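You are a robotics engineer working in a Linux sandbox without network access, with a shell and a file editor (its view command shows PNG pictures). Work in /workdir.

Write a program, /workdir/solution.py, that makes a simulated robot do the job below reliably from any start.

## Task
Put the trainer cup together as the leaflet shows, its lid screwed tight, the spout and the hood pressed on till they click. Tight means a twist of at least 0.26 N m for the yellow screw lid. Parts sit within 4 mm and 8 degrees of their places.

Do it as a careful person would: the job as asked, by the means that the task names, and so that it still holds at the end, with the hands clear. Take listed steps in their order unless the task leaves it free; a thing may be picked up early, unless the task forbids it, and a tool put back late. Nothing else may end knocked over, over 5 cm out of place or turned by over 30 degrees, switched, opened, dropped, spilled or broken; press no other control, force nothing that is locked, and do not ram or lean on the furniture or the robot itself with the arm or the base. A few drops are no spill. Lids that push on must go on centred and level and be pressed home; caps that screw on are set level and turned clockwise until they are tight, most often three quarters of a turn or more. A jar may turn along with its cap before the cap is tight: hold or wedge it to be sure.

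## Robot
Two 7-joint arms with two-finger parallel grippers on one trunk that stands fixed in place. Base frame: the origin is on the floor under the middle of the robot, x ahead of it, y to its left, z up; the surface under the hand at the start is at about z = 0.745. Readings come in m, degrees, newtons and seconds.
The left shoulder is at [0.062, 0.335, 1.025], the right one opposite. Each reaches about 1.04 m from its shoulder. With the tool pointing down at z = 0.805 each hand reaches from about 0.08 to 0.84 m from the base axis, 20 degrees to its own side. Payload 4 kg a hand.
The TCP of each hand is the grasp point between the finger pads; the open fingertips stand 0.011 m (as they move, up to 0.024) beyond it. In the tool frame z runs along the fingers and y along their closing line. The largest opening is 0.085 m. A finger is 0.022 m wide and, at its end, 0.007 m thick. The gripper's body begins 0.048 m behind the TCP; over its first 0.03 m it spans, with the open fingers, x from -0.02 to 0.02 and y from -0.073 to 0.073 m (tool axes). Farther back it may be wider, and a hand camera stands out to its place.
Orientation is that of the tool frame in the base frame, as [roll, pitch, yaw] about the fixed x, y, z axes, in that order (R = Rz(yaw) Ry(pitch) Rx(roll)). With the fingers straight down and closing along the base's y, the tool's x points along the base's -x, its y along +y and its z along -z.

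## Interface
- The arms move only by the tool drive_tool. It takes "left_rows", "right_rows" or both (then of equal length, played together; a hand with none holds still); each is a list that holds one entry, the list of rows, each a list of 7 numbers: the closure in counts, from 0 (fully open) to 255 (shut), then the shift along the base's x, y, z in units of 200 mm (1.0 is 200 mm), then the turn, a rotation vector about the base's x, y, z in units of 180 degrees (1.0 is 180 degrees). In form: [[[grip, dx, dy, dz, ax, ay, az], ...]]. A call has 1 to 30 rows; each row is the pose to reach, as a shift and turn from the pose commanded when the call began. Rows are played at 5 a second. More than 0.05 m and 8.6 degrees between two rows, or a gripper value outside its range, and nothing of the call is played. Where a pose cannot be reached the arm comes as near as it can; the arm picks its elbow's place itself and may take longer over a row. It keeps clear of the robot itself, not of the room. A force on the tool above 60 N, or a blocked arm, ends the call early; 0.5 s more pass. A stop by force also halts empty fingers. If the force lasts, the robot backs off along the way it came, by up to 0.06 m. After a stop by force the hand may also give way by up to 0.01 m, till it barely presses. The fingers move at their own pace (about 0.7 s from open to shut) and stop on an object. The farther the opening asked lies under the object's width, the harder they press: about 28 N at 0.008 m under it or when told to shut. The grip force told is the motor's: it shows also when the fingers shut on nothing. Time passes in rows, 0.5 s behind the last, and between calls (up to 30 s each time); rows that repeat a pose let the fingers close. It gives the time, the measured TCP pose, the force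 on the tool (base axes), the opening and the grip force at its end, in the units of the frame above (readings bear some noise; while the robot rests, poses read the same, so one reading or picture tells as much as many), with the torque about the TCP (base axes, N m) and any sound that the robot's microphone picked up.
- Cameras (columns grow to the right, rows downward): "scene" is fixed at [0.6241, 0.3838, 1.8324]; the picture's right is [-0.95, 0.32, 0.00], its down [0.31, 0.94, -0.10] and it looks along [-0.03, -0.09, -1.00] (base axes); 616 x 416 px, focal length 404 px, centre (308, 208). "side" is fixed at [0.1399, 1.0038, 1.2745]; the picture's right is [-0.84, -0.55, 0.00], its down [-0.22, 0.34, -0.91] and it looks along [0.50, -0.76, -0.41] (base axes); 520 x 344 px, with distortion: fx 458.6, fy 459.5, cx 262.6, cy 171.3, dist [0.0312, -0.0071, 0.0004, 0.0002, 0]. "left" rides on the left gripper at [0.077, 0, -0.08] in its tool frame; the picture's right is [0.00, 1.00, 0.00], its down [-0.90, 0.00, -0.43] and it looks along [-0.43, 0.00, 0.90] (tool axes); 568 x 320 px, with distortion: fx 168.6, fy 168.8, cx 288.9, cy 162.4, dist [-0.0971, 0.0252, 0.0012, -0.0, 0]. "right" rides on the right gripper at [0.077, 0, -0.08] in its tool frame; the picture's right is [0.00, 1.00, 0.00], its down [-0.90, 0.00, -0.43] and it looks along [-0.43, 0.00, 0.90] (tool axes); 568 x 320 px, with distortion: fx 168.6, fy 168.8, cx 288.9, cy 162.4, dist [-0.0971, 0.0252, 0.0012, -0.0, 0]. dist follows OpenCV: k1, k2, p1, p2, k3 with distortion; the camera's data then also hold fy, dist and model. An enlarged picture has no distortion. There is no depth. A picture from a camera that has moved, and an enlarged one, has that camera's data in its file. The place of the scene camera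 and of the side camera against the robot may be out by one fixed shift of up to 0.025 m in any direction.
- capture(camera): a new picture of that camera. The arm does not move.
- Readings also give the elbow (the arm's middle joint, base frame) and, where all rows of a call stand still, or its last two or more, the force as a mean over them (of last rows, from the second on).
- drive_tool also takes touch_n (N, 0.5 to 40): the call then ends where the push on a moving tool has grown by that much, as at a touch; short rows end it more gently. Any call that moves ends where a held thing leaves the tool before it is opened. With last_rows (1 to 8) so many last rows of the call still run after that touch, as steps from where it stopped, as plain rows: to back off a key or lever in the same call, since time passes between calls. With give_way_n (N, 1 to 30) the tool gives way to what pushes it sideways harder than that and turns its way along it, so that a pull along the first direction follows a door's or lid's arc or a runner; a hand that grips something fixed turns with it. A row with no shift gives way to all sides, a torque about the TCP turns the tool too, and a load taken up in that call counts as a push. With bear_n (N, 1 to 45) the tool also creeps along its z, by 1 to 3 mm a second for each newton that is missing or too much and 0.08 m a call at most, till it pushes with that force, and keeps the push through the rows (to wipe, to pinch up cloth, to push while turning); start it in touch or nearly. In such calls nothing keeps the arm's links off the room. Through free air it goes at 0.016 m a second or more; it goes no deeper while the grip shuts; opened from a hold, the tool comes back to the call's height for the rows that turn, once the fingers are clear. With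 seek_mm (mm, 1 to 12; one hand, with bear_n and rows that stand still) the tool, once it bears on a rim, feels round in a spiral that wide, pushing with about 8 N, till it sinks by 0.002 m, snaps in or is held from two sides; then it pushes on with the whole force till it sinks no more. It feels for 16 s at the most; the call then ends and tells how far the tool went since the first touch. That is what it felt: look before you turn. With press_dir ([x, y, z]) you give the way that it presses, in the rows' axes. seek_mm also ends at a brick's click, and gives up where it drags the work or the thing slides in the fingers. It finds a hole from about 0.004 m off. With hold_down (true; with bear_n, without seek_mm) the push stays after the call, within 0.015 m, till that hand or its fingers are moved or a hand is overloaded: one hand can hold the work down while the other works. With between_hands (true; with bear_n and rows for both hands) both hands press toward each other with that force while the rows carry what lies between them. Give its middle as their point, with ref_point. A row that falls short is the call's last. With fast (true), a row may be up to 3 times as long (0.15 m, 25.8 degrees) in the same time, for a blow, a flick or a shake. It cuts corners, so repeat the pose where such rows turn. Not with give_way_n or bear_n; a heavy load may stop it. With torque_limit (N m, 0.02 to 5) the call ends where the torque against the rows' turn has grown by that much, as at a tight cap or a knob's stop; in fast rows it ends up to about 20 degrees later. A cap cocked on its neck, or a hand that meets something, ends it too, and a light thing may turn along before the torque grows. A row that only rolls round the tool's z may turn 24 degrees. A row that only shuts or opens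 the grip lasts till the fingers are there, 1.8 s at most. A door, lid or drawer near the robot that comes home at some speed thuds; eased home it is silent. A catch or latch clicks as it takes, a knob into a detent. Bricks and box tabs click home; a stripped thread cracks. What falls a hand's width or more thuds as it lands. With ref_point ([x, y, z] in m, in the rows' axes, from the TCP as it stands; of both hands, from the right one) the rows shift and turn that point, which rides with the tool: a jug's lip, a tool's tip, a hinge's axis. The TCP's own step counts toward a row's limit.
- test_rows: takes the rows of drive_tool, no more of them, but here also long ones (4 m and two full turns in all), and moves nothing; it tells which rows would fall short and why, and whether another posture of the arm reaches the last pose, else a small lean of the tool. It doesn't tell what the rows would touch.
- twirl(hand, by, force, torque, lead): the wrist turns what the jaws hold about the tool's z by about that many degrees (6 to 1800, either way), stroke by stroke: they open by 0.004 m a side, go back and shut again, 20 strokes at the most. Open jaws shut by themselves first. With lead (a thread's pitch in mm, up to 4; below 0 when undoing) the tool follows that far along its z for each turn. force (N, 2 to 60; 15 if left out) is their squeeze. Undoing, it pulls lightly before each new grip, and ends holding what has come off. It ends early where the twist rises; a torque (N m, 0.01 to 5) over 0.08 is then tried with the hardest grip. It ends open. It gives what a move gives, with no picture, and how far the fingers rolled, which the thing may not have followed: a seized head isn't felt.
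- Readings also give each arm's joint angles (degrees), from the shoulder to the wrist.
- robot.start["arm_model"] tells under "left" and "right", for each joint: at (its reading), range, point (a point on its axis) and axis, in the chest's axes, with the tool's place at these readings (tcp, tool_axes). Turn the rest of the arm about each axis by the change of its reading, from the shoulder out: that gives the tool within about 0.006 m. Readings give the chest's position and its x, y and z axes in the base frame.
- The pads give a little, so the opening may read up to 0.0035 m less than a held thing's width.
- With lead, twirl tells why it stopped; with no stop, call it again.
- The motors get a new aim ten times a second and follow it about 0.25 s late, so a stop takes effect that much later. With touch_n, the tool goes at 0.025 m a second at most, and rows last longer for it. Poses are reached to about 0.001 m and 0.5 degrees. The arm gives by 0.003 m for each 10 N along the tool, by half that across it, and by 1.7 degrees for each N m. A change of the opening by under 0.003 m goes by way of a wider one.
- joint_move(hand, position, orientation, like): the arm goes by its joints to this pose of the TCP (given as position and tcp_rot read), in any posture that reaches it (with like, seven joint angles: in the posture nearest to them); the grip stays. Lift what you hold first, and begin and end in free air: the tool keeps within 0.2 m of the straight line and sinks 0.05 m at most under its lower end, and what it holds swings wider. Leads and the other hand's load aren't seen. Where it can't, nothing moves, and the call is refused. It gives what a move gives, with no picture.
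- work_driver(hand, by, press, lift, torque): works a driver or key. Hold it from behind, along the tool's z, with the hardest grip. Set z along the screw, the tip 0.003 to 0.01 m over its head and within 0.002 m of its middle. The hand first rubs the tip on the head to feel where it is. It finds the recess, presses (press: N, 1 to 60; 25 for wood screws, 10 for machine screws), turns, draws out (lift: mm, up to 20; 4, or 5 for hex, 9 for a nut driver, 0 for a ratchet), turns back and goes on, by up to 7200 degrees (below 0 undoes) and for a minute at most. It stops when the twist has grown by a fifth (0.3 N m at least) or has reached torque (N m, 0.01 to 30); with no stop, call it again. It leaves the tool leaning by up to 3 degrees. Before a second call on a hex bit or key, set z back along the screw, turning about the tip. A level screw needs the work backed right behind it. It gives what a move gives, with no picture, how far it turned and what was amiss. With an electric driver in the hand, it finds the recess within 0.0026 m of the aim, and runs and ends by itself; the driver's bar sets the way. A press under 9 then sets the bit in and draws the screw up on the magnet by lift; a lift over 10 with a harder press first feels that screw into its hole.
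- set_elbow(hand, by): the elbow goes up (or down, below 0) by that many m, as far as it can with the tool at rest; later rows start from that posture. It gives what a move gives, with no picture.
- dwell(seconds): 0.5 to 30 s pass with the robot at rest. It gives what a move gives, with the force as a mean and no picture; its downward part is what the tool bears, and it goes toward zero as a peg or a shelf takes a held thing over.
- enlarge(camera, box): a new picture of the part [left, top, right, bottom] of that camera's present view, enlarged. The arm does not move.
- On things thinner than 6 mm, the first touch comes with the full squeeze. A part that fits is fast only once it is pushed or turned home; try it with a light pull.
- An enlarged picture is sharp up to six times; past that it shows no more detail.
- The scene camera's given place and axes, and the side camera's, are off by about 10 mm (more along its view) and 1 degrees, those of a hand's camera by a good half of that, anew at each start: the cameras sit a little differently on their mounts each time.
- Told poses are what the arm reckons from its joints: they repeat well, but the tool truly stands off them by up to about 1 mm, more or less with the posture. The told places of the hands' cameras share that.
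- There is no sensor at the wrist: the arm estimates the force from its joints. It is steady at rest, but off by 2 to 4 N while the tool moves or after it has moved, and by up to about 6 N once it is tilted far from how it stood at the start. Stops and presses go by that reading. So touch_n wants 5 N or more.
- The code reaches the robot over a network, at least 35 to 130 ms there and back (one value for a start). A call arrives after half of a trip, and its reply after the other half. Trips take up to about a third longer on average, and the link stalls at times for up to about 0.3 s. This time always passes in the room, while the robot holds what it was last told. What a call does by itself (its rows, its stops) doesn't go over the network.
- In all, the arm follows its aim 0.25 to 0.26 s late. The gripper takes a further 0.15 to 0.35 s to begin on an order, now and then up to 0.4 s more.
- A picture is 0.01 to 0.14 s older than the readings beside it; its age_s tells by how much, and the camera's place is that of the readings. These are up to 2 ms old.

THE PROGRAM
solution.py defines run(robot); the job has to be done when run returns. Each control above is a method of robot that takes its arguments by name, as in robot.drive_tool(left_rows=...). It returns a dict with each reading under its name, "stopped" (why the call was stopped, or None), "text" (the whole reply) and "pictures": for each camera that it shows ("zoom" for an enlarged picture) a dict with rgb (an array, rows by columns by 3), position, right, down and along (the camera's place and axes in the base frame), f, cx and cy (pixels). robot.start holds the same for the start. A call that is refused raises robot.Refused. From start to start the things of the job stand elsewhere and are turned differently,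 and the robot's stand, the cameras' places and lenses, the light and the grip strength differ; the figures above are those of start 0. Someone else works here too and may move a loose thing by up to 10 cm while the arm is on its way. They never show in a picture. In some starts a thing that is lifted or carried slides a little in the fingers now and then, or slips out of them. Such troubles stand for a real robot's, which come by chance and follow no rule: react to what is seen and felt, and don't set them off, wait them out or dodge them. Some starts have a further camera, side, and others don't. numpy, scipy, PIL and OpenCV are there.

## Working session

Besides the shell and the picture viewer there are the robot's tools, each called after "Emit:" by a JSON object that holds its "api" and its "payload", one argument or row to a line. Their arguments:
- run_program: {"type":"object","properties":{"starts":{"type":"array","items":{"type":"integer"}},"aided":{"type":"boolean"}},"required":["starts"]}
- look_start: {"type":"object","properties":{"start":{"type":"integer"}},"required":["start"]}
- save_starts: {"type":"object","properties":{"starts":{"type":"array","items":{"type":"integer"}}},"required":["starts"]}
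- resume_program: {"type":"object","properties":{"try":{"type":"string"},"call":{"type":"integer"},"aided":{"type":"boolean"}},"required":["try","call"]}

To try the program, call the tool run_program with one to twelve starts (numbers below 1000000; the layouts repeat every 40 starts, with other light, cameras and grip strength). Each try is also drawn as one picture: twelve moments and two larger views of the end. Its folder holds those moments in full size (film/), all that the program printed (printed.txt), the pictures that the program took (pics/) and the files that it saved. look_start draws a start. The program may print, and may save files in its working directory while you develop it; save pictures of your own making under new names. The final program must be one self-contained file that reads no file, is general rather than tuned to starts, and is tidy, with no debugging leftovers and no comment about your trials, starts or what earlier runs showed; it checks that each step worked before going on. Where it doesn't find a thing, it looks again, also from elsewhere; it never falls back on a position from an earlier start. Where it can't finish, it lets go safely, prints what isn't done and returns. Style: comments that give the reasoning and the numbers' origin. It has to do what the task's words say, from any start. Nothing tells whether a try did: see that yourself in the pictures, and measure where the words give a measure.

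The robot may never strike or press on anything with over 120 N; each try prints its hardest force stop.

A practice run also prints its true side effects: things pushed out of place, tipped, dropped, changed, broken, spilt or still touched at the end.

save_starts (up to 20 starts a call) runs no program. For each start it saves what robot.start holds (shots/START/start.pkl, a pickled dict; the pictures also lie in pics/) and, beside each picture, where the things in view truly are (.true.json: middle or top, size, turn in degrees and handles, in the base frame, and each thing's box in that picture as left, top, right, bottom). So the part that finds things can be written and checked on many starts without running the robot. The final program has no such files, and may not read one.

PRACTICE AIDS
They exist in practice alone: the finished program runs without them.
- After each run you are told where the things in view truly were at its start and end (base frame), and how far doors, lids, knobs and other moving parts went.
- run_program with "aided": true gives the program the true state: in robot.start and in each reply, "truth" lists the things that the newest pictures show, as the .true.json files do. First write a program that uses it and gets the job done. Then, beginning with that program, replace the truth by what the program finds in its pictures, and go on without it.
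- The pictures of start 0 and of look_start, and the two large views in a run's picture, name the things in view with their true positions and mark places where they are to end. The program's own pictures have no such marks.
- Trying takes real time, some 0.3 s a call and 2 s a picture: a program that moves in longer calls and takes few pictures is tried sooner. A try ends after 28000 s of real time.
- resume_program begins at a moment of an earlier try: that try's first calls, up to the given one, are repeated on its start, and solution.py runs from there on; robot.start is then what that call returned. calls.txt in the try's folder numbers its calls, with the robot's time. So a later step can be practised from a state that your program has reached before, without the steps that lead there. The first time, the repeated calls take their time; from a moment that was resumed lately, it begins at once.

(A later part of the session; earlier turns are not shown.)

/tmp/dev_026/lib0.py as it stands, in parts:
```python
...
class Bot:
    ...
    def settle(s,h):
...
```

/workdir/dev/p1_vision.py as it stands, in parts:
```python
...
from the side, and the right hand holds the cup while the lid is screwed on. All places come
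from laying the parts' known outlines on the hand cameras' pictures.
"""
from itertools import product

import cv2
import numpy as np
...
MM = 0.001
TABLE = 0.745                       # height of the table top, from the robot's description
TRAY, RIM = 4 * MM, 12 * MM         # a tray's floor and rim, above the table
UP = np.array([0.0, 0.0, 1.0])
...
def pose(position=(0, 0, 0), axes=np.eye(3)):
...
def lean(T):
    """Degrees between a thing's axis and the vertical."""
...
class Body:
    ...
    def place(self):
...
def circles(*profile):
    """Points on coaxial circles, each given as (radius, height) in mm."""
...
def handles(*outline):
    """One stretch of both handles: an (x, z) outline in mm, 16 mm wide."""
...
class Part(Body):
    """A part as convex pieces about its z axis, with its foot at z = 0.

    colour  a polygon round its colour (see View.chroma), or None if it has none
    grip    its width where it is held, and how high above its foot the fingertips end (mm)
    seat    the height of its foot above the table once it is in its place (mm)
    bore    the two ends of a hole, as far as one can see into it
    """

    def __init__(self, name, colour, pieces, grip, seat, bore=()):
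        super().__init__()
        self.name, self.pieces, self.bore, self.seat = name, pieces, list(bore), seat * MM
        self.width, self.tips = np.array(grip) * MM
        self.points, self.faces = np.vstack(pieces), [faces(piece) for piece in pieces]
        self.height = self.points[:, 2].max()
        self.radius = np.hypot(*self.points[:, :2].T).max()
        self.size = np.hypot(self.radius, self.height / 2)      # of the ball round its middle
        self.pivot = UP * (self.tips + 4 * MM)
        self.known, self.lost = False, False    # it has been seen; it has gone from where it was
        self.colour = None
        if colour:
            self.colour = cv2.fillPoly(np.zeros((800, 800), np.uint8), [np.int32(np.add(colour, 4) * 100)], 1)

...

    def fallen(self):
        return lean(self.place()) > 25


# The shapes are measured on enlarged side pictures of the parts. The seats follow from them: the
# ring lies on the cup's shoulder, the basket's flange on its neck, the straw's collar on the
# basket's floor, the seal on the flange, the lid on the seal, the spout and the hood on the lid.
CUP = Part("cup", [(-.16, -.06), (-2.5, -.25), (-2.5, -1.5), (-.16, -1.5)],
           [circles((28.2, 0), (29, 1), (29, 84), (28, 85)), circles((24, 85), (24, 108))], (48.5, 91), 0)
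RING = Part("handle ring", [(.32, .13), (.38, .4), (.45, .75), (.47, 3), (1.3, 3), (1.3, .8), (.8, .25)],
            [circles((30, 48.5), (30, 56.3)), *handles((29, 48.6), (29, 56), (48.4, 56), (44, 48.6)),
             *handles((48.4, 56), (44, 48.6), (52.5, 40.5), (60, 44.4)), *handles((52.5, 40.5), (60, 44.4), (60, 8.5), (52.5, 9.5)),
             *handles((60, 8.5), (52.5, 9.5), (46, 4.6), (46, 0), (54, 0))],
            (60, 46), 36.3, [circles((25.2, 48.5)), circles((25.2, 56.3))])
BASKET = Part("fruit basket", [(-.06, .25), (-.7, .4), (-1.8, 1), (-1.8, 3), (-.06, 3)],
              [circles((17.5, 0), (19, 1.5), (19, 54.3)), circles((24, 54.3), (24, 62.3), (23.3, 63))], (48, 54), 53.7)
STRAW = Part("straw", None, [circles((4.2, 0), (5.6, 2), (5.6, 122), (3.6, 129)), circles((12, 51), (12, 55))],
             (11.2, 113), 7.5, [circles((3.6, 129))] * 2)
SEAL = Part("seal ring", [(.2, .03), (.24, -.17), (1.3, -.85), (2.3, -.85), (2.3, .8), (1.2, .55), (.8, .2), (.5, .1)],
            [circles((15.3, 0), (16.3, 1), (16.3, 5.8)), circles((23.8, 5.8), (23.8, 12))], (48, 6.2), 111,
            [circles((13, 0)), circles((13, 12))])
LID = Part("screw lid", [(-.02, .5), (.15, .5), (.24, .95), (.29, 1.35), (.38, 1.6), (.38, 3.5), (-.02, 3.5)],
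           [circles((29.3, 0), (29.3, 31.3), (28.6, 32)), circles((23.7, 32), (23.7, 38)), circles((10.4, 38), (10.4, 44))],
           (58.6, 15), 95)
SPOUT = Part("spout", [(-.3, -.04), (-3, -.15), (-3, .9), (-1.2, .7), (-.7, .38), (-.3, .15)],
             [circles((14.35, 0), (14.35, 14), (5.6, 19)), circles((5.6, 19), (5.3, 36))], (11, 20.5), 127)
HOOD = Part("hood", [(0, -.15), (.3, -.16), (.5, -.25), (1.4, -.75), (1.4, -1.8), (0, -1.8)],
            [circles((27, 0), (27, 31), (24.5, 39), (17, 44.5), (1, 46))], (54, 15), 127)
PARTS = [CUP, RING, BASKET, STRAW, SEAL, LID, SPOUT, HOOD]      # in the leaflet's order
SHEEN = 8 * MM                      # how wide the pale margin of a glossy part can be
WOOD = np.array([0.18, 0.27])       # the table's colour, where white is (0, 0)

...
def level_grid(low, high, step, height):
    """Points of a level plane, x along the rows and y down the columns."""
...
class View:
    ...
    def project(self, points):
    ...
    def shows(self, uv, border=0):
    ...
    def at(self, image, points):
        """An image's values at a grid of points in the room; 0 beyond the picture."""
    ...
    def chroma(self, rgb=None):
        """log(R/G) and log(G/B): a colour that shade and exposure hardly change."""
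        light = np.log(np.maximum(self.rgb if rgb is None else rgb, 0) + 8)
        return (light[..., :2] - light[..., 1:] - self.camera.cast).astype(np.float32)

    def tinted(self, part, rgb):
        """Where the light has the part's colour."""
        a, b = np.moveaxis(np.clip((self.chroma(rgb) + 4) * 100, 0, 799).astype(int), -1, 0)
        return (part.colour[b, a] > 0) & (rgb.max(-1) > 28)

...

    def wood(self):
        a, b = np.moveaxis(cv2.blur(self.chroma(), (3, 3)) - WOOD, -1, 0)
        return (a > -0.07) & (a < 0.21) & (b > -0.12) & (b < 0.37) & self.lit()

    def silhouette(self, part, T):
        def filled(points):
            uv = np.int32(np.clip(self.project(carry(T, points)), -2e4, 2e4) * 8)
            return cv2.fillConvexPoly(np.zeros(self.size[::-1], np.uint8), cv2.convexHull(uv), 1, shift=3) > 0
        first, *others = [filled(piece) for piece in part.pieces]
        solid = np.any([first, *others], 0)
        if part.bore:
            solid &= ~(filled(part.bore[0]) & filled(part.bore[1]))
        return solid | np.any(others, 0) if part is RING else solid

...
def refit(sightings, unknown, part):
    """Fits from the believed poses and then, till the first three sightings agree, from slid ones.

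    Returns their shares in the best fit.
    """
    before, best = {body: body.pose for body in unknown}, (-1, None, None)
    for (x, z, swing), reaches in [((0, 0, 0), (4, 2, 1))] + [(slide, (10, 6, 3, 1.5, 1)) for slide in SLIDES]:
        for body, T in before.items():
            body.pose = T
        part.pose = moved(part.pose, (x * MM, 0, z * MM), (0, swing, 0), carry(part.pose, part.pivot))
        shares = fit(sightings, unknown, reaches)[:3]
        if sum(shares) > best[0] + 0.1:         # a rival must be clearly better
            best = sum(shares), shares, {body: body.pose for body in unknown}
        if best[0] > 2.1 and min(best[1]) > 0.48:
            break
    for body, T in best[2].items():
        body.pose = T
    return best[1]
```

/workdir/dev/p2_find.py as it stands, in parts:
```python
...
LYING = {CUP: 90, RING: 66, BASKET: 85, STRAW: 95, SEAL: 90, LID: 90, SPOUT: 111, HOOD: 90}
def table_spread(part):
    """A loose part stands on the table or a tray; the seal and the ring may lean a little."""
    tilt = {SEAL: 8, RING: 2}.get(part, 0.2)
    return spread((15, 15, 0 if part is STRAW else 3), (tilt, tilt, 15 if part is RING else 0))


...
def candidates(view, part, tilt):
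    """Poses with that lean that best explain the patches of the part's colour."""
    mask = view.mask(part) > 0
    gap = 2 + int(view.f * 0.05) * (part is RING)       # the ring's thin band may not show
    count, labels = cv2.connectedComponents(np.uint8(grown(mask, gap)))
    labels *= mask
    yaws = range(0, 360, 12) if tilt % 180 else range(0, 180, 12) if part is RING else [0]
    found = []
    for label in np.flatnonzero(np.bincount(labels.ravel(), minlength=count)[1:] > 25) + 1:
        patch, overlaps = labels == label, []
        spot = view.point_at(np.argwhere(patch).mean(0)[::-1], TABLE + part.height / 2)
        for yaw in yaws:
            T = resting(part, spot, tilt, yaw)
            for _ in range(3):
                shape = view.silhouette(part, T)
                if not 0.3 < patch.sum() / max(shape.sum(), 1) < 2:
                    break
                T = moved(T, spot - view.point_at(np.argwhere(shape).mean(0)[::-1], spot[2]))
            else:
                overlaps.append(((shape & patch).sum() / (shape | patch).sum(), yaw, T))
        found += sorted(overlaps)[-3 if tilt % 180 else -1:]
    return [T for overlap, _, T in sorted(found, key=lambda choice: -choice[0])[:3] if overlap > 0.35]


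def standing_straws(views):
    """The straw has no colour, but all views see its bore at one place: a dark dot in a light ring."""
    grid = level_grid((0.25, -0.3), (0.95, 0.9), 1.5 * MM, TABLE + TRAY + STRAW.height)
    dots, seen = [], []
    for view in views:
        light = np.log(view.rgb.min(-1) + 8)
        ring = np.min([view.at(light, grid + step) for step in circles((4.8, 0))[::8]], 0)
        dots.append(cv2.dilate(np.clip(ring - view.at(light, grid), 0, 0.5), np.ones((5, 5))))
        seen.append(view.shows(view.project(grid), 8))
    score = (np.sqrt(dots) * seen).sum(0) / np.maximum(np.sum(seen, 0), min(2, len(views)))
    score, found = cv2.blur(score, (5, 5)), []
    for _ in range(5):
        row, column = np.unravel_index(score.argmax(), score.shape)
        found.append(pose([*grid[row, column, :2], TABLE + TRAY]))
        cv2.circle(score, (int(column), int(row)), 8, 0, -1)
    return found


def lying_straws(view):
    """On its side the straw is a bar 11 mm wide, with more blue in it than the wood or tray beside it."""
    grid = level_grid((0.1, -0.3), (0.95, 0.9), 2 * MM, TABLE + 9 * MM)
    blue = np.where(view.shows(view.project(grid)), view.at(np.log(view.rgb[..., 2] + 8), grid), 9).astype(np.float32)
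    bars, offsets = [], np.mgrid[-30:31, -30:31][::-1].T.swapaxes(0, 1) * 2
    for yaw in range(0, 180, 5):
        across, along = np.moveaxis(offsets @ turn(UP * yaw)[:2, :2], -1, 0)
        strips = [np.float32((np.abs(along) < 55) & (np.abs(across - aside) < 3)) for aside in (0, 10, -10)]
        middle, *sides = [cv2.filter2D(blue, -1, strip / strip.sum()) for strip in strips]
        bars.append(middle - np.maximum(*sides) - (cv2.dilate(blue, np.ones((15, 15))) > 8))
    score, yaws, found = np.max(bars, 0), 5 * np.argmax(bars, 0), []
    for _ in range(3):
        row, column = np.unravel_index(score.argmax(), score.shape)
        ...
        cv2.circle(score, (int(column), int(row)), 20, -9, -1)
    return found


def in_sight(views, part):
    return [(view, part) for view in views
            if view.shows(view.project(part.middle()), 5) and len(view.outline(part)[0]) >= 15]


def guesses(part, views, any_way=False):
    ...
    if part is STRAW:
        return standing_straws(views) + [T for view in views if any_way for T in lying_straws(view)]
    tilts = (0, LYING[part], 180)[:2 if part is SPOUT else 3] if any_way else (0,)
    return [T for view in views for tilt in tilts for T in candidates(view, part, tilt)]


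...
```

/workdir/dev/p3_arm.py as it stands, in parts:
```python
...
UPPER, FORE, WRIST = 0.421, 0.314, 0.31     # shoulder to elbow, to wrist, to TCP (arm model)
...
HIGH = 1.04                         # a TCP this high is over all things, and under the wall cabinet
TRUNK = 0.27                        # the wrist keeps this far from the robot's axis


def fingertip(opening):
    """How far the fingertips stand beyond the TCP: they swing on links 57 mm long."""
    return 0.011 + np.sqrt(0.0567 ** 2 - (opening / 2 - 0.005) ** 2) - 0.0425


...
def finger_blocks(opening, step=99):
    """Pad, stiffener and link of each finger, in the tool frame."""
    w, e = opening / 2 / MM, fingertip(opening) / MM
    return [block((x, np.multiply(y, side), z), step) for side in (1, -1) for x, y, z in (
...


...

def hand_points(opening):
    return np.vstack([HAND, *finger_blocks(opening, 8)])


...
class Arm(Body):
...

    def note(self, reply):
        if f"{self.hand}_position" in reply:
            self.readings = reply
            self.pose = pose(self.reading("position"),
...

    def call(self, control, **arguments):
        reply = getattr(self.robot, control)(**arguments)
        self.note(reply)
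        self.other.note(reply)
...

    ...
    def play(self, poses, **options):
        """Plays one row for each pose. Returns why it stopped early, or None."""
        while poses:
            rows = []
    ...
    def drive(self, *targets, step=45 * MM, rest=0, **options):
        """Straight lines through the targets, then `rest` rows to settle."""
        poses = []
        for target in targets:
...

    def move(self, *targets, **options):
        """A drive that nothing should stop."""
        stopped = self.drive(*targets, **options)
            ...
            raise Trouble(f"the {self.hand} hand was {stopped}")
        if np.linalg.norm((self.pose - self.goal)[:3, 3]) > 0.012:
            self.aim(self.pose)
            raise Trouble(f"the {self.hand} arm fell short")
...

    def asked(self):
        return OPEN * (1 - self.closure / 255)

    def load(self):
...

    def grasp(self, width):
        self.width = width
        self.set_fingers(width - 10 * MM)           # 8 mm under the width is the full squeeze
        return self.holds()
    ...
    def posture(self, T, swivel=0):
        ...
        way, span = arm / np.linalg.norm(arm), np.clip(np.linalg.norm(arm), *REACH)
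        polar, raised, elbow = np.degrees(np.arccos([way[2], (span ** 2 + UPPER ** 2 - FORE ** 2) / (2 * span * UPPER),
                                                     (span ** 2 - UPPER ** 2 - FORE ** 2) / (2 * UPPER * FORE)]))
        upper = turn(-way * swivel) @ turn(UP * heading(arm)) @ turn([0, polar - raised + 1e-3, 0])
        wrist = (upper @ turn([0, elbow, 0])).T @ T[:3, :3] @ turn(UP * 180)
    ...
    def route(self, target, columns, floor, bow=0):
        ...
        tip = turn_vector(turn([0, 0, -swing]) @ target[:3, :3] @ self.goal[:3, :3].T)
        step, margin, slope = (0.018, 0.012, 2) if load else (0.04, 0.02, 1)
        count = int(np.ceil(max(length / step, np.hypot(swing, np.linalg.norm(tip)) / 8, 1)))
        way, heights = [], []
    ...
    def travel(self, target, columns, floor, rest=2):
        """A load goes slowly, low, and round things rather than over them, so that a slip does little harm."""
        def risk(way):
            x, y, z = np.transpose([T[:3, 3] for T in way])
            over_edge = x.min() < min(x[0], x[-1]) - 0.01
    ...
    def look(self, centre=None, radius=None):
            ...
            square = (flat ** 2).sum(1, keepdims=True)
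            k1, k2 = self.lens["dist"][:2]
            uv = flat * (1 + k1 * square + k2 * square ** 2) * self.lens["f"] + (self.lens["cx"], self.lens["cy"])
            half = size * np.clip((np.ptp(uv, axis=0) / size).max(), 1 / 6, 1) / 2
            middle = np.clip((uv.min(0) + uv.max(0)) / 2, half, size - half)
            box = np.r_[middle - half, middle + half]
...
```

```bash
cd /workdir && grep -h -A1 -E "FIT [0-9]+ cu0\.[2-6][0-9]$" runs/04[0-4]*/trace.txt | grep -v "^--" | paste - - | sed -e 's/  */ /g' | cut -c1-150 | head -30; python3 - <<'E'
import cv2,numpy as np
cv2.imwrite('/tmp/a.png',np.hstack([cv2.imread('/workdir/runs/044_start141/fits/022.jpg'),cv2.imread('/workdir/runs/044_start142/fits/045.jpg')]))
E
```

```text
 171.1 #91 FIT 13 cu0.52	 171.1 #91 cup [338.9 206.9 745. ] lean 0.0 err[2.9 0.9 0. ] tilt 0.0/0 yaw -0.3/-1.0 
 171.1 #91 FIT 14 cu0.53	 171.1 #91 cup [339. 206.9 745. ] lean 0.0 err[3. 0.9 0. ] tilt 0.0/0 yaw 2.5/-1.0 
 242.0 #134 FIT 15 cu0.55	 242.0 #134 cup [337.9 206.2 744. ] lean 0.1 err[ 2. 0.3 -1. ] tilt 0.1/0 yaw 2.5/-1.0 
 246.0 #137 FIT 16 cu0.68	 246.0 #137 cup [336.7 206.6 745.8] lean 0.1 err[0.7 0.6 0.8] tilt 0.1/0 yaw 2.5/-1.0 
 391.7 #205 FIT 18 cu0.60	 391.7 #205 cup [381. 367.3 742.2] lean 0.1 err[ 1.1 0.4 -2.8] tilt 0.1/0 yaw -92.7/-96.0 
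 170.2 #90 FIT 13 cu0.62	 170.2 #90 cup [286.8 210.1 745. ] lean 0.0 err[2.8 2.1 0. ] tilt 0.0/0 yaw 5.9/-1.0 
 170.2 #90 FIT 14 cu0.64	 170.2 #90 cup [286.7 210. 745. ] lean 0.0 err[2.7 2. 0. ] tilt 0.0/0 yaw 3.0/-1.0 
 230.1 #116 FIT 13 cu0.63	 230.1 #116 cup [431. 200.7 745. ] lean 0.0 err[ 2. -0.3 0. ] tilt 0.0/0 yaw 1.2/1.0 
 230.1 #116 FIT 14 cu0.58	 230.1 #116 cup [431. 200.9 745. ] lean 0.0 err[ 2. -0.1 0. ] tilt 0.0/0 yaw 4.0/1.0 
 188.3 #100 FIT 15 cu0.69	 188.3 #100 cup [282. 149.9 745. ] lean 0.0 err[-0. -0.1 0. ] tilt 0.0/0 yaw -2.3/-2.0 
 188.3 #100 FIT 16 cu0.68	 188.3 #100 cup [281.9 150. 745. ] lean 0.0 err[-0.1 -0. 0. ] tilt 0.0/0 yaw 1.8/-2.0 
 170.9 #95 FIT 14 cu0.54	 170.9 #95 cup [380.4 210. 745. ] lean 0.0 err[ 2.4 -0. 0. ] tilt 0.0/0 yaw -1.2/-2.0 
 170.9 #95 FIT 15 cu0.57	 170.9 #95 cup [380.3 209.9 745. ] lean 0.0 err[ 2.3 -0.1 0. ] tilt 0.0/0 yaw -1.5/-2.0 
 402.7 #217 FIT 20 cu0.50	 402.7 #217 cup [379.8 448.9 742.7] lean 0.2 err[ 0.6 0. -2.3] tilt 0.2/0 yaw -100.2/-100.0 
 170.0 #95 FIT 14 cu0.48	 170.0 #95 cup [391.5 209.8 745. ] lean 0.0 err[ 0.5 -0.2 0. ] tilt 0.0/0 yaw 5.8/-1.0 
 170.0 #95 FIT 15 cu0.52	 170.0 #95 cup [391.7 209.7 745. ] lean 0.0 err[ 0.7 -0.3 0. ] tilt 0.0/0 yaw 2.3/-1.0 
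 419.9 #235 FIT 20 cu0.67	 419.9 #235 cup [390.2 209.7 742.7] lean 0.3 err[-0.6 -0.3 -2.3] tilt 0.3/0 yaw 2.3/-1.0 
 556.9 #305 FIT 23 cu0.62	 556.9 #305 cup [379.2 448.6 740.5] lean 0.1 err[-0.8 -1.4 -4.5] tilt 0.1/0 yaw -96.9/-100.0 
 238.1 #138 FIT 19 cu0.57	 238.1 #138 cup [393.7 175.4 745. ] lean 0.0 err[1.7 1.4 0. ] tilt 0.0/0 yaw 117.7/0.0 
 238.1 #138 FIT 20 cu0.57	 238.1 #138 cup [393.6 175.4 745. ] lean 0.0 err[1.6 1.4 0. ] tilt 0.0/0 yaw 115.4/0.0 
 178.9 #95 FIT 14 cu0.24	 178.9 #95 cup [335.8 208.9 745. ] lean 0.0 err[ 0.8 -0.1 0. ] tilt 0.0/0 yaw -109.3/-1.0 
 178.9 #95 FIT 15 cu0.53	 178.9 #95 cup [336.1 209. 745. ] lean 0.0 err[1.1 0. 0. ] tilt 0.0/0 yaw -102.9/-1.0 
 193.0 #100 FIT 15 cu0.55	 193.0 #100 cup [332.4 209.9 745. ] lean 0.0 err[ 2.4 -0.1 0. ] tilt 0.0/0 yaw 105.1/-2.0 
 193.0 #100 FIT 16 cu0.53	 193.0 #100 cup [332.6 209.8 745. ] lean 0.0 err[ 2.6 -0.2 0. ] tilt 0.0/0 yaw 112.2/-2.0 
 175.4 #96 FIT 14 cu0.59	 175.4 #96 cup [392.7 210.6 745. ] lean 0.0 err[ 1.7 -0.4 0. ] tilt 0.0/0 yaw 149.6/2.0 
 175.4 #96 FIT 15 cu0.51	 175.4 #96 cup [392.8 210.7 745. ] lean 0.0 err[ 1.8 -0.3 0. ] tilt 0.0/0 yaw 151.0/2.0 
 184.1 #102 FIT 15 cu0.48	 184.1 #102 cup [286.7 210.5 745. ] lean 0.0 err[2.7 0.5 0. ] tilt 0.0/0 yaw 127.2/-1.0 
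 184.1 #102 FIT 16 cu0.49	 184.1 #102 cup [286.6 210.5 745. ] lean 0.0 err[2.6 0.5 0. ] tilt 0.0/0 yaw 126.6/-1.0 
 187.5 #106 FIT 17 cu0.49	 187.5 #106 cup [285.3 212.2 745. ] lean 0.0 err[1.3 2.2 0. ] tilt 0.0/0 yaw 131.9/-1.0 
 187.5 #106 FIT 18 cu0.49	 187.5 #106 cup [285.4 212.2 745. ] lean 0.0 err[1.4 2.2 0. ] tilt 0.0/0 yaw 131.5/-1.0 
```

View /tmp/a.png

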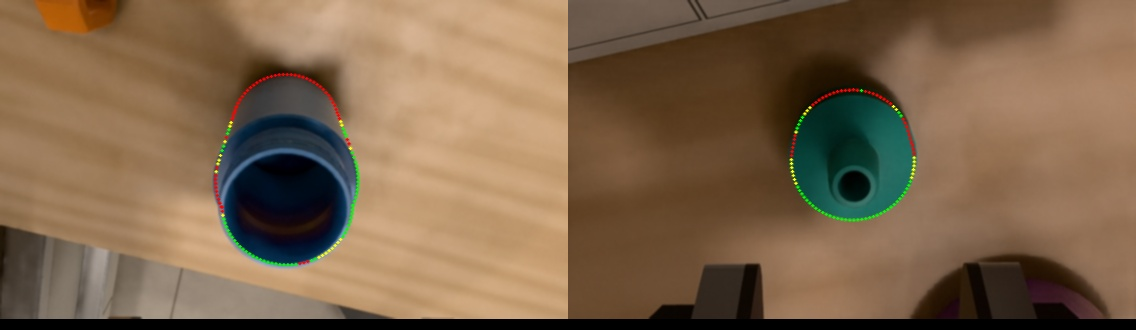

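View /workdir/runs/044_start147/film.png

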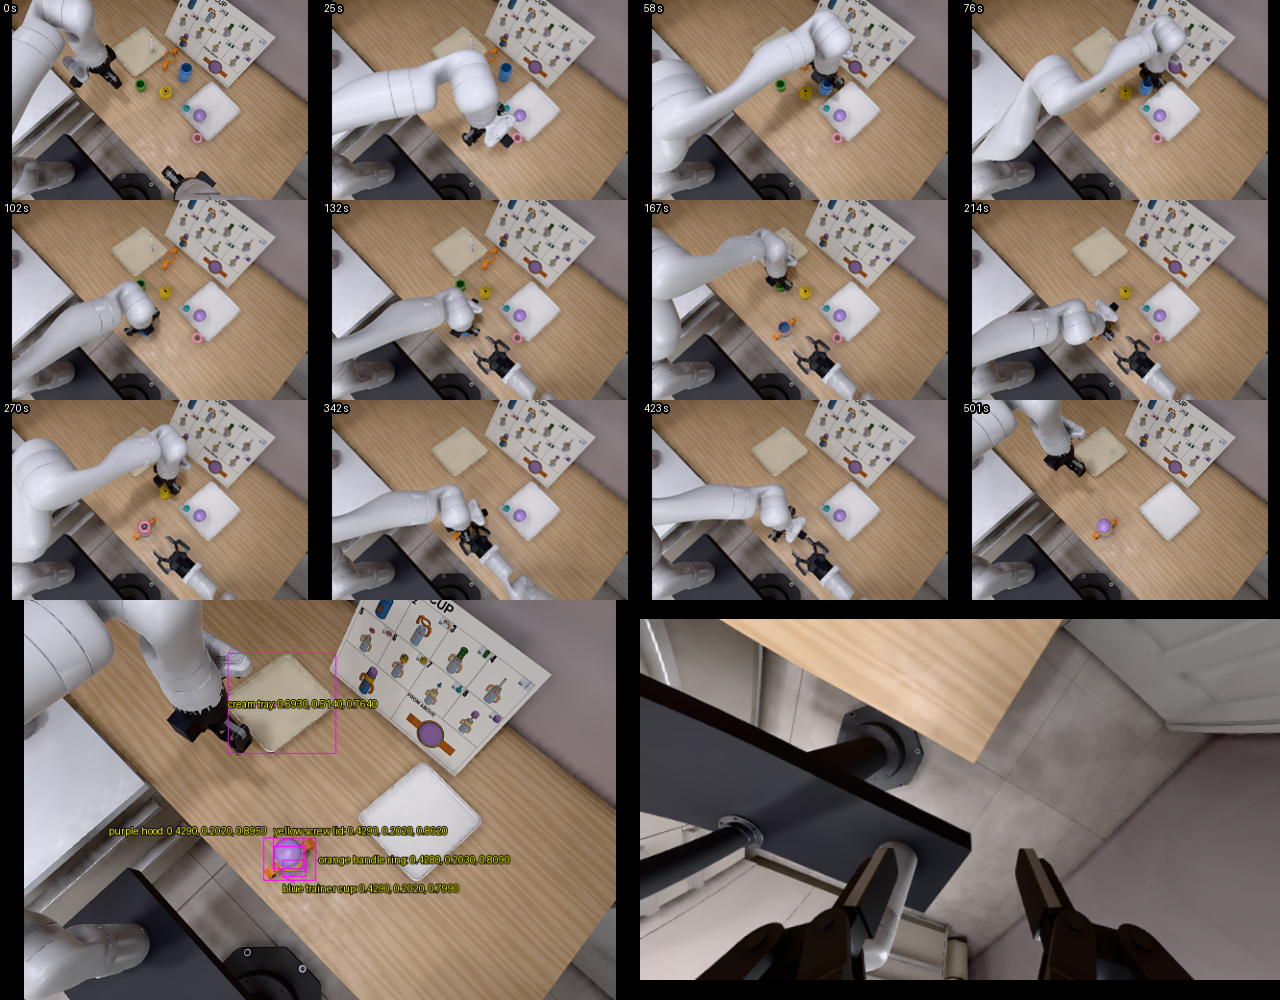

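```bash
cd /workdir && grep -A1 -E "FIT [0-9]+ [a-z]{2}0\.[1-5][0-9]$" runs/0[234]*/trace.txt | grep -v "^--" | paste - - | grep -v "745\. *\] lean 0.0 err.* yaw" | sed -e 's/  */ /g' -e 's/runs.//' -e 's/.trace.txt.//' -e 's/\truns.*txt. [0-9. #]*/ /' | cut -c1-150 | head -50
```

```text
020_start41 35.3 #19 FIT 4 cu0.48 cup [281.3 209.8 775. ] lean 0.3 err[1.1 0.7 5. ] tilt 0.3/0 yaw 19.8/148.0 held [-0.8 0.7 17.4] [-0.3 -0.2]
020_start41 76.8 #43 FIT 9 cu0.51 cup [277.9 211.5 745.1] lean 0.0 err[-1.1 0.5 0.1] tilt 0.0/0 yaw 0.0/-2.0 
020_start42 35.7 #19 FIT 4 cu0.54 cup [291.7 208.8 774.6] lean 0.6 err[ 1.1 -0. 2.6] tilt 0.6/0 yaw 5.5/-6.0 held [-0.6 0.9 14.9] [-0.5 0.1]
020_start43 34.5 #19 FIT 4 cu0.52 cup [284.4 208.6 774.7] lean 0.4 err[1.6 1. 4.7] tilt 0.4/1 yaw 13.8/-89.0 held [-0.3 0.6 17.6] [-0.1 0.5]
020_start43 69.5 #38 FIT 8 cu0.58 cup [282.7 210.4 745.1] lean 0.0 err[-0.3 1.4 0.1] tilt 0.0/0 yaw 0.0/-68.0 
021_start43 283.6 #182 FIT 34 sp0.42 spout [410.7 91.2 735.2] lean 0.1 err[-4.3 3.2 -9.8] tilt 0.1/0 
021_start43 293.0 #191 FIT 35 sp0.46 spout [410.3 91.2 734.8] lean 0.0 err[ -4.7 3.1 -10.2] tilt 0.0/0 
021_start45 143.1 #93 FIT 20 st0.41 straw [630.4 665.2 749. ] lean 0.1 err[67.3 82.2 0.5] tilt 0.1/0 
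021_start45 153.4 #102 FIT 21 st0.48 straw [720.9 415.2 749. ] lean 0.1 err[ 157.9 -167.7 0.5] tilt 0.1/0 
021_start46 164.5 #103 FIT 22 ri0.57 seal ring [740.6 302.1 740.3] lean 30.0 err[-3.4 1.3 -5.6] tilt 30.0/0 
021_start46 167.9 #106 FIT 23 ri0.41 seal ring [732.5 299.7 739.2] lean 62.1 err[-9.2 -1.1 -8.9] tilt 62.1/0 
021_start46 171.0 #110 FIT 24 ri0.59 seal ring [740.2 301.5 740.8] lean 28.8 err[-3.9 0.8 -4.9] tilt 28.8/0 
021_start46 174.4 #113 FIT 25 ri0.47 seal ring [736.4 300.3 743.1] lean 62.0 err[-5.4 0.3 -5.1] tilt 62.0/0 
021_start46 177.5 #117 FIT 26 ri0.59 seal ring [740.3 301.4 740.3] lean 30.1 err[-3.7 0.9 -5.5] tilt 30.1/0 
021_start46 180.9 #120 FIT 27 ri0.50 seal ring [736. 299.3 744.9] lean 55.9 err[-6.1 -0.6 -2.8] tilt 55.9/0 
021_start46 183.9 #124 FIT 28 ri0.56 seal ring [740.2 301. 740.7] lean 31.1 err[-3.8 0.7 -5.1] tilt 31.1/0 
021_start46 187.4 #127 FIT 29 ri0.35 seal ring [733.3 298.5 740.4] lean 49.9 err[-9.2 -1.5 -6.7] tilt 49.9/0 
021_start46 190.4 #131 FIT 30 ri0.58 seal ring [740.2 300.6 740.8] lean 32.4 err[-3.7 0.3 -5.1] tilt 32.4/0 
021_start46 193.9 #134 FIT 31 ri0.42 seal ring [733.8 298.4 742.8] lean 56.5 err[-8.3 -1.5 -4.9] tilt 56.5/0 
021_start46 196.9 #138 FIT 32 ri0.54 seal ring [739.8 301.8 740.1] lean 36.6 err[-3.6 1.1 -6.1] tilt 36.6/0 
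021_start46 200.3 #141 FIT 33 ri0.54 seal ring [738.4 301.4 745.3] lean 69.3 err[-3. 1. -3.6] tilt 69.3/0 
023_start84 188.8 #117 FIT 24 st0.55 straw [739.5 446.3 749. ] lean 0.1 err[-1.5 0.3 0.5] tilt 0.1/0 
026_start81 417.7 #271 FIT 50 sp0.46 spout [286.9 209. 875.9] lean 9.3 err[ 3.8 -1.3 3.7] tilt 9.3/0 
026_start83 501.2 #329 FIT 67 ho0.56 hood [676.1 83.4 751.9] lean 0.1 err[-4.9 -0.6 2.9] tilt 0.1/145 
026_start83 505.5 #332 FIT 68 ho0.25 hood [679.8 83.3 748.1] lean 0.1 err[-1.2 -0.7 -0.9] tilt 0.1/145 
026_start83 508.6 #336 FIT 69 ho0.51 hood [676.8 83.6 752.6] lean 0.1 err[-4.2 -0.3 3.6] tilt 0.1/145 
026_start83 512.8 #339 FIT 70 ho0.31 hood [679.8 83.2 748. ] lean 0.1 err[-1.2 -0.7 -1. ] tilt 0.1/145 
026_start83 515.8 #343 FIT 71 ho0.47 hood [676.5 83.4 752.2] lean 0.2 err[-4.5 -0.6 3.2] tilt 0.2/145 
026_start83 537.1 #354 FIT 72 ho0.55 hood [677. 83.4 752.5] lean 0.1 err[-4. -0.6 3.5] tilt 0.1/145 
026_start83 541.3 #357 FIT 73 ho0.31 hood [679.8 83.5 747.7] lean 0.1 err[-1.2 -0.4 -1.3] tilt 0.1/145 
026_start83 544.2 #361 FIT 74 ho0.49 hood [676.7 83.4 752.4] lean 0.1 err[-4.3 -0.6 3.4] tilt 0.1/145 
026_start83 564.2 #376 FIT 75 ho0.54 hood [676.6 83.5 753. ] lean 0.1 err[-4.4 -0.5 4. ] tilt 0.1/145 
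026_start83 568.5 #379 FIT 76 ho0.25 hood [679.9 83.4 748.3] lean 0.1 err[-1.1 -0.6 -0.7] tilt 0.1/145 
026_start83 571.5 #383 FIT 77 ho0.51 hood [676.7 83.4 752.3] lean 0.1 err[-4.4 -0.5 3.3] tilt 0.1/145 
026_start83 575.6 #386 FIT 78 ho0.29 hood [679.8 83.3 748.2] lean 0.1 err[-1.2 -0.6 -0.8] tilt 0.1/145 
026_start83 578.7 #390 FIT 79 ho0.49 hood [676.5 83.4 752.2] lean 0.2 err[-4.6 -0.5 3.2] tilt 0.2/145 
026_start83 588.9 #399 FIT 80 ho0.54 hood [676.9 83.5 752.4] lean 0.1 err[-4.2 -0.5 3.4] tilt 0.1/145 
026_start83 593.1 #402 FIT 81 ho0.32 hood [666.7 83.5 741. ] lean 0.1 err[-14.3 -0.4 -8. ] tilt 0.1/145 
026_start83 596.0 #406 FIT 82 ho0.45 hood [676.6 83.5 752.4] lean 0.1 err[-4.5 -0.4 3.4] tilt 0.1/145 
026_start83 606.1 #415 FIT 83 ho0.53 hood [676.7 83.5 752.4] lean 0.1 err[-4.4 -0.5 3.4] tilt 0.1/145 
026_start83 610.3 #418 FIT 84 ho0.23 hood [672.2 83.2 744.9] lean 0.1 err[-8.8 -0.7 -4.1] tilt 0.1/145 
026_start87 48.9 #25 FIT 4 cu0.56 cup [368.8 212.1 779.5] lean 8.7 err[-1.1 -0.5 3.9] tilt 8.7/0 yaw 5.3/140.0 held [ 2.6 -0.8 15.3] [8.7 0.3]
026_start90 46.4 #24 FIT 4 cu0.59 cup [280.7 208.2 775.7] lean 0.7 err[2.1 0.6 4.7] tilt 0.7/0 yaw 4.7/91.0 held [-1.2 0.5 17.8] [-0.8 -0.8]
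027_start102 379.1 #228 FIT 43 sp0.54 spout [763.1 193.1 738.3] lean 0.0 err[-2.9 0.1 -6.7] tilt 0.0/0 
031_start106 113.8 #69 FIT 17 ba0.14 fruit basket [591.4 299.6 747.9] lean 0.3 err[ 36.3 -13.5 2.4] tilt 0.3/0 
031_start108 239.4 #133 FIT 21 ri0.11 handle ring [287.3 214.3 783.8] lean 6.8 err[ -5.8 -28.8 47.7] tilt 6.8/66 yaw -10.7/179.0 
031_start108 327.4 #188 FIT 26 ri0.16 handle ring [291.1 218.1 783.9] lean 11.6 err[ -3.6 -27. 47.5] tilt 11.6/66 yaw -6.2/179.0 
031_start110 200.6 #126 FIT 30 ri0.48 seal ring [668.7 184.7 748. ] lean 18.6 err[ 1.9 1.2 -1.3] tilt 18.6/0 
035_start118 197.3 #102 FIT 18 ri0.16 handle ring [432.3 204.6 782.2] lean 4.8 err[ 4.4 -23.2 46.2] tilt 4.8/66 yaw -0.3/-9.0 
035_start118 408.6 #220 FIT 23 ri0.57 handle ring [457.5 202.9 752.8] lean 66.2 err[-0.7 0.5 0.2] tilt 66.2/66 yaw -175.1/5.0 
```

```bash
cd /workdir && rm -rf dev_bak_0120 && cp -r dev dev_bak_0120 && python3 - <<'E'
def edit(p,pairs):
    s=open(p).read()
    for a,b in pairs:
        assert s.count(a)==1,(p,s.count(a),a); s=s.replace(a,b)
    open(p,'w').write(s)

edit('dev/p1_vision.py',[
('''from laying the parts' known outlines on the hand cameras' pictures.
"""''','''from laying the parts' known outlines on the hand cameras' pictures.

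Lengths are in m unless they are marked as mm, and angles in degrees. A "share" is how much of
an outline lies on edges in a picture: most of it in a true fit, and under half by chance.
"""'''),
('''# a tray's floor and rim, above the table''','''# a tray's floor and rim, as measured above the table'''),
('''    bore    the two ends of a hole, as far as one can see into it
    """

    def __init__(self, name, colour, pieces, grip, seat, bore=()):
        super().__init__()
        self.name, self.pieces, self.bore, self.seat = name, pieces, list(bore), seat * MM
''','''    bore    the two ends of a hole, as far as one can see into it
    share   the least share that shows it to be there, seen from above
    """

    def __init__(self, name, colour, pieces, grip, seat, bore=(), share=0.5):
        super().__init__()
        self.name, self.pieces, self.bore, self.seat, self.share = name, pieces, list(bore), seat * MM, share
'''),
('''        self.colour = None
        if colour:
''','''        self.colour = None
        if colour:      # as a table over chromas from -4 to 4, in steps of 0.01
'''),
('''    def fallen(self):
        return lean(self.place()) > 25
''','''    def fallen(self):
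        return lean(self.place()) > 25      # more than a tray's rim can tip it
'''),
('''# The shapes are measured on enlarged side pictures of the parts. The seats follow from them: the
# ring lies on the cup's shoulder, the basket's flange on its neck, the straw's collar on the
# basket's floor, the seal on the flange, the lid on the seal, the spout and the hood on the lid.
''','''# The shapes are measured on enlarged side pictures of the parts. The seats follow from them: the
# ring lies on the cup's shoulder, the basket's flange on its neck, the straw's collar on the
# basket's floor, the seal on the flange, the lid on the seal, the spout and the hood on the lid.
# Each colour spans the part from its pale sheen to its deep shade, and stops short of the wood's.
# The grips keep the fingertips above whatever the part sinks into. From above, the cup's glossy
# side mirrors the room, so that half of its outline may have no colour.
'''),
('''           [circles((28.2, 0), (29, 1), (29, 84), (28, 85)), circles((24, 85), (24, 108))], (48.5, 91), 0)
''','''           [circles((28.2, 0), (29, 1), (29, 84), (28, 85)), circles((24, 85), (24, 108))],
           (48.5, 91), 0, share=0.35)
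'''),
('''            [circles((30, 48.5), (30, 56.3)), *handles((29, 48.6), (29, 56), (48.4, 56), (44, 48.6)),
             *handles((48.4, 56), (44, 48.6), (52.5, 40.5), (60, 44.4)), *handles((52.5, 40.5), (60, 44.4), (60, 8.5), (52.5, 9.5)),
''','''            [circles((30, 48.5), (30, 56.3)),
             *handles((29, 48.6), (29, 56), (48.4, 56), (44, 48.6)),
             *handles((48.4, 56), (44, 48.6), (52.5, 40.5), (60, 44.4)),
             *handles((52.5, 40.5), (60, 44.4), (60, 8.5), (52.5, 9.5)),
'''),
('''              [circles((17.5, 0), (19, 1.5), (19, 54.3)), circles((24, 54.3), (24, 62.3), (23.3, 63))], (48, 54), 53.7)
''','''              [circles((17.5, 0), (19, 1.5), (19, 54.3)), circles((24, 54.3), (24, 62.3), (23.3, 63))],
              (48, 54), 53.7)
'''),
('''SEAL = Part("seal ring", [(.2, .03), (.24, -.17), (1.3, -.85), (2.3, -.85), (2.3, .8), (1.2, .55), (.8, .2), (.5, .1)],
            [circles((15.3, 0), (16.3, 1), (16.3, 5.8)), circles((23.8, 5.8), (23.8, 12))], (48, 6.2), 111,
            [circles((13, 0)), circles((13, 12))])
''','''SEAL = Part("seal ring", [(.2, .03), (.24, -.17), (1.3, -.85), (2.3, -.85), (2.3, .8), (1.2, .55), (.8, .2), (.5, .1)],
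            [circles((15.3, 0), (16.3, 1), (16.3, 5.8)), circles((23.8, 5.8), (23.8, 12))],
            (48, 6.2), 111, [circles((13, 0)), circles((13, 12))])
'''),
('''           [circles((29.3, 0), (29.3, 31.3), (28.6, 32)), circles((23.7, 32), (23.7, 38)), circles((10.4, 38), (10.4, 44))],
           (58.6, 15), 95)
''','''           [circles((29.3, 0), (29.3, 31.3), (28.6, 32)), circles((23.7, 32), (23.7, 38)),
            circles((10.4, 38), (10.4, 44))],
           (58.6, 15), 95)
'''),
('''             [circles((14.35, 0), (14.35, 14), (5.6, 19)), circles((5.6, 19), (5.3, 36))], (11, 20.5), 127)
''','''             [circles((14.35, 0), (14.35, 14), (5.6, 19)), circles((5.6, 19), (5.3, 36))],
             (11, 20.5), 127)
'''),
('''            [circles((27, 0), (27, 31), (24.5, 39), (17, 44.5), (1, 46))], (54, 15), 127)
''','''            [circles((27, 0), (27, 31), (24.5, 39), (17, 44.5), (1, 46))],
            (54, 15), 127)
'''),
('''# the table's colour, where white is (0, 0)''','''# the sunlit table's measured chroma, where white is (0, 0)'''.replace('sunlit','lit')),
('''        """log(R/G) and log(G/B): a colour that shade and exposure hardly change."""
        light = np.log(np.maximum(self.rgb if rgb is None else rgb, 0) + 8)
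''','''        """log(R/G) and log(G/B): a colour that shade and exposure hardly change."""
        light = np.log(np.maximum(self.rgb if rgb is None else rgb, 0) + 8)     # 8 steadies the dark pixels
'''),
('''        """Where the light has the part's colour."""
''','''        """Where the light has the part's colour. Below 28 of 255 the grain drowns all colour."""
'''),
('''    def wood(self):
''','''    def wood(self):
        """Where the table shows. The limits lie short of the cream tray's colour, and beyond that of shade."""
'''),
('''    def silhouette(self, part, T):
''','''    def silhouette(self, part, T):
        """The pixels that a part in that pose covers."""
'''),
('''        if best[0] > 2.1 and min(best[1]) > 0.48:
''','''        if best[0] > 2.1 and min(best[1]) > 0.48:       # 0.7 each on average, and none at chance
'''),
])

edit('dev/p2_find.py',[
('''    """A loose part stands on the table or a tray; the seal and the ring may lean a little."""
''','''    """A loose part stands on the table or a tray; the seal and the ring may lean on a tray's rim."""
'''),
('''    """Poses with that lean that best explain the patches of the part's colour."""
''','''    """Poses with that lean that best explain the patches of the part's colour.

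    The limits on size and overlap are wide, as a part may be half hidden; `locate` sorts them out.
    """
'''),
('''    grid = level_grid((0.25, -0.3), (0.95, 0.9), 1.5 * MM, TABLE + TRAY + STRAW.height)
''','''    grid = level_grid(*REGION, 1.5 * MM, TABLE + TRAY + STRAW.height)
'''.replace('*REGION','(0.25, -0.3), (0.95, 0.9)').replace('STRAW.height)\n','STRAW.height)     # all within reach\n')),
('''for step in circles((4.8, 0))[::8]], 0)
''','''for step in circles((4.8, 0))[::8]], 0)     # on the tube's wall
'''),
('''    blue = np.where(view.shows(view.project(grid)), view.at(np.log(view.rgb[..., 2] + 8), grid), 9).astype(np.float32)
''','''    unseen = 9                      # above any log of a pixel's value
    blue = np.float32(np.where(view.shows(view.project(grid)), view.at(np.log(view.rgb[..., 2] + 8), grid), unseen))
'''),
('''(cv2.dilate(blue, np.ones((15, 15))) > 8))''','''(cv2.dilate(blue, np.ones((15, 15))) == unseen))'''),
('''def in_sight(views, part):
''','''def in_sight(views, part):
    """The sightings with enough of the part's outline in them to judge by."""
'''),
('''    tilts = (0, LYING[part], 180)[:2 if part is SPOUT else 3] if any_way else (0,)
''','''    tilts = (0, LYING[part], 180)[:2 if part is SPOUT else 3] if any_way else (0,)      # no spout stands on its tip
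'''),
])

edit('dev/p3_arm.py',[
('''TRUNK = 0.27                        # the wrist keeps this far from the robot's axis
''','''TRUNK = 0.27                        # the wrist keeps this far from the robot's axis, to clear its trunk
TOUCH = 6                           # N; the force reading is off by up to 4 while the tool moves
'''),
('''    """How far the fingertips stand beyond the TCP: they swing on links 57 mm long."""
''','''    """How far the fingertips stand beyond the TCP: 11 mm open, 24 shut, as they swing on links of 57 mm."""
'''),
('''    """Pad, stiffener and link of each finger, in the tool frame."""
''','''    """Pad, stiffener and link of each finger, in the tool frame, as the other hand's camera shows them."""
'''),
('''def hand_points(opening):
''','''def hand_points(opening):
    """Points all over the hand, in the tool frame."""
'''),
('''    def note(self, reply):
''','''    def note(self, reply):
        """Takes in a reply's readings, if it has any."""
'''),
('''    def call(self, control, **arguments):
''','''    def call(self, control, **arguments):
        """Every order to the robot goes through here, so that no reading and no click is missed."""
'''),
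('''        """Plays one row for each pose. Returns why it stopped early, or None."""
''','''        """Plays one row for each pose, in drive_tool's units. Returns why it stopped early, or None."""
'''),
('''        """Straight lines through the targets, then `rest` rows to settle."""
''','''        """Straight lines through the targets, then `rest` rows to settle. A row may take 50 mm and 8.6 degrees."""
'''),
('''    def move(self, *targets, **options):
''','''    def feel(self, target, rest=1, step=5 * MM):
        """A slow drive that ends at a touch. Returns why it stopped early, or None."""
        return self.drive(target, step=step, rest=rest, touch_n=TOUCH)

    def move(self, *targets, **options):
'''),
('''        if np.linalg.norm((self.pose - self.goal)[:3, 3]) > 0.012:
''','''        if np.linalg.norm((self.pose - self.goal)[:3, 3]) > 0.012:      # more than its lag explains
'''),
('''    def asked(self):
''','''    def asked(self):
        """The opening that the fingers were told."""
'''),
('''    def grasp(self, width):
''','''    def grasp(self, width):
        """Shuts the fingers on a thing that wide. False if they stop anywhere else."""
'''),
('''        polar, raised, elbow = np.degrees(np.arccos([way[2], (span ** 2 + UPPER ** 2 - FORE ** 2) / (2 * span * UPPER),
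                                                     (span ** 2 - UPPER ** 2 - FORE ** 2) / (2 * UPPER * FORE)]))
''','''        polar, raised, elbow = np.degrees(np.arccos([      # by the law of cosines
            way[2], (span ** 2 + UPPER ** 2 - FORE ** 2) / (2 * span * UPPER),
            (span ** 2 - UPPER ** 2 - FORE ** 2) / (2 * UPPER * FORE)]))
'''),
('''        step, margin, slope = (0.018, 0.012, 2) if load else (0.04, 0.02, 1)
''','''        step, margin, slope = (0.018, 0.012, 2) if load else (0.04, 0.02, 1)    # a load keeps low, in short steps
'''),
('''        def risk(way):
''','''        def risk(way):      # the length of the way, weighted by its height; never toward the table's edge
'''),
('''            k1, k2 = self.lens["dist"][:2]
''','''            k1, k2 = self.lens["dist"][:2]          # the box is cut from the distorted picture
'''),
('''            half = size * np.clip((np.ptp(uv, axis=0) / size).max(), 1 / 6, 1) / 2
''','''            half = size * np.clip((np.ptp(uv, axis=0) / size).max(), 1 / 6, 1) / 2      # sharp up to six times
'''),
])
E
grep -n "touch_n" dev/p4_job.py | cut -c1-150
```

```text
305:            if left.drive(grip, step=5 * MM, rest=2, touch_n=6):
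322:            left.drive(moved(left.goal, error), step=5 * MM, rest=1, touch_n=6)
388:        left.drive(moved(T, -UP * MM), step=4 * MM, rest=1, touch_n=6)
432:        left.drive(part.place() @ grip, step=5 * MM, rest=2, touch_n=6)
493:            left.drive(self.upright(CUP, self.site - UP * 0.015, bearing), step=4 * MM, touch_n=6)
535:            if left.drive(grip, step=5 * MM, rest=1, touch_n=6):
639:        left.drive(moved(home, -UP * 4 * MM), step=5 * MM, touch_n=6)
701:        if right.drive(hold_pose(0, handles), step=5 * MM, rest=1, touch_n=8):
759:            if left.drive(grip_pose(LID, bearing), step=5 * MM, rest=1, touch_n=6):
```

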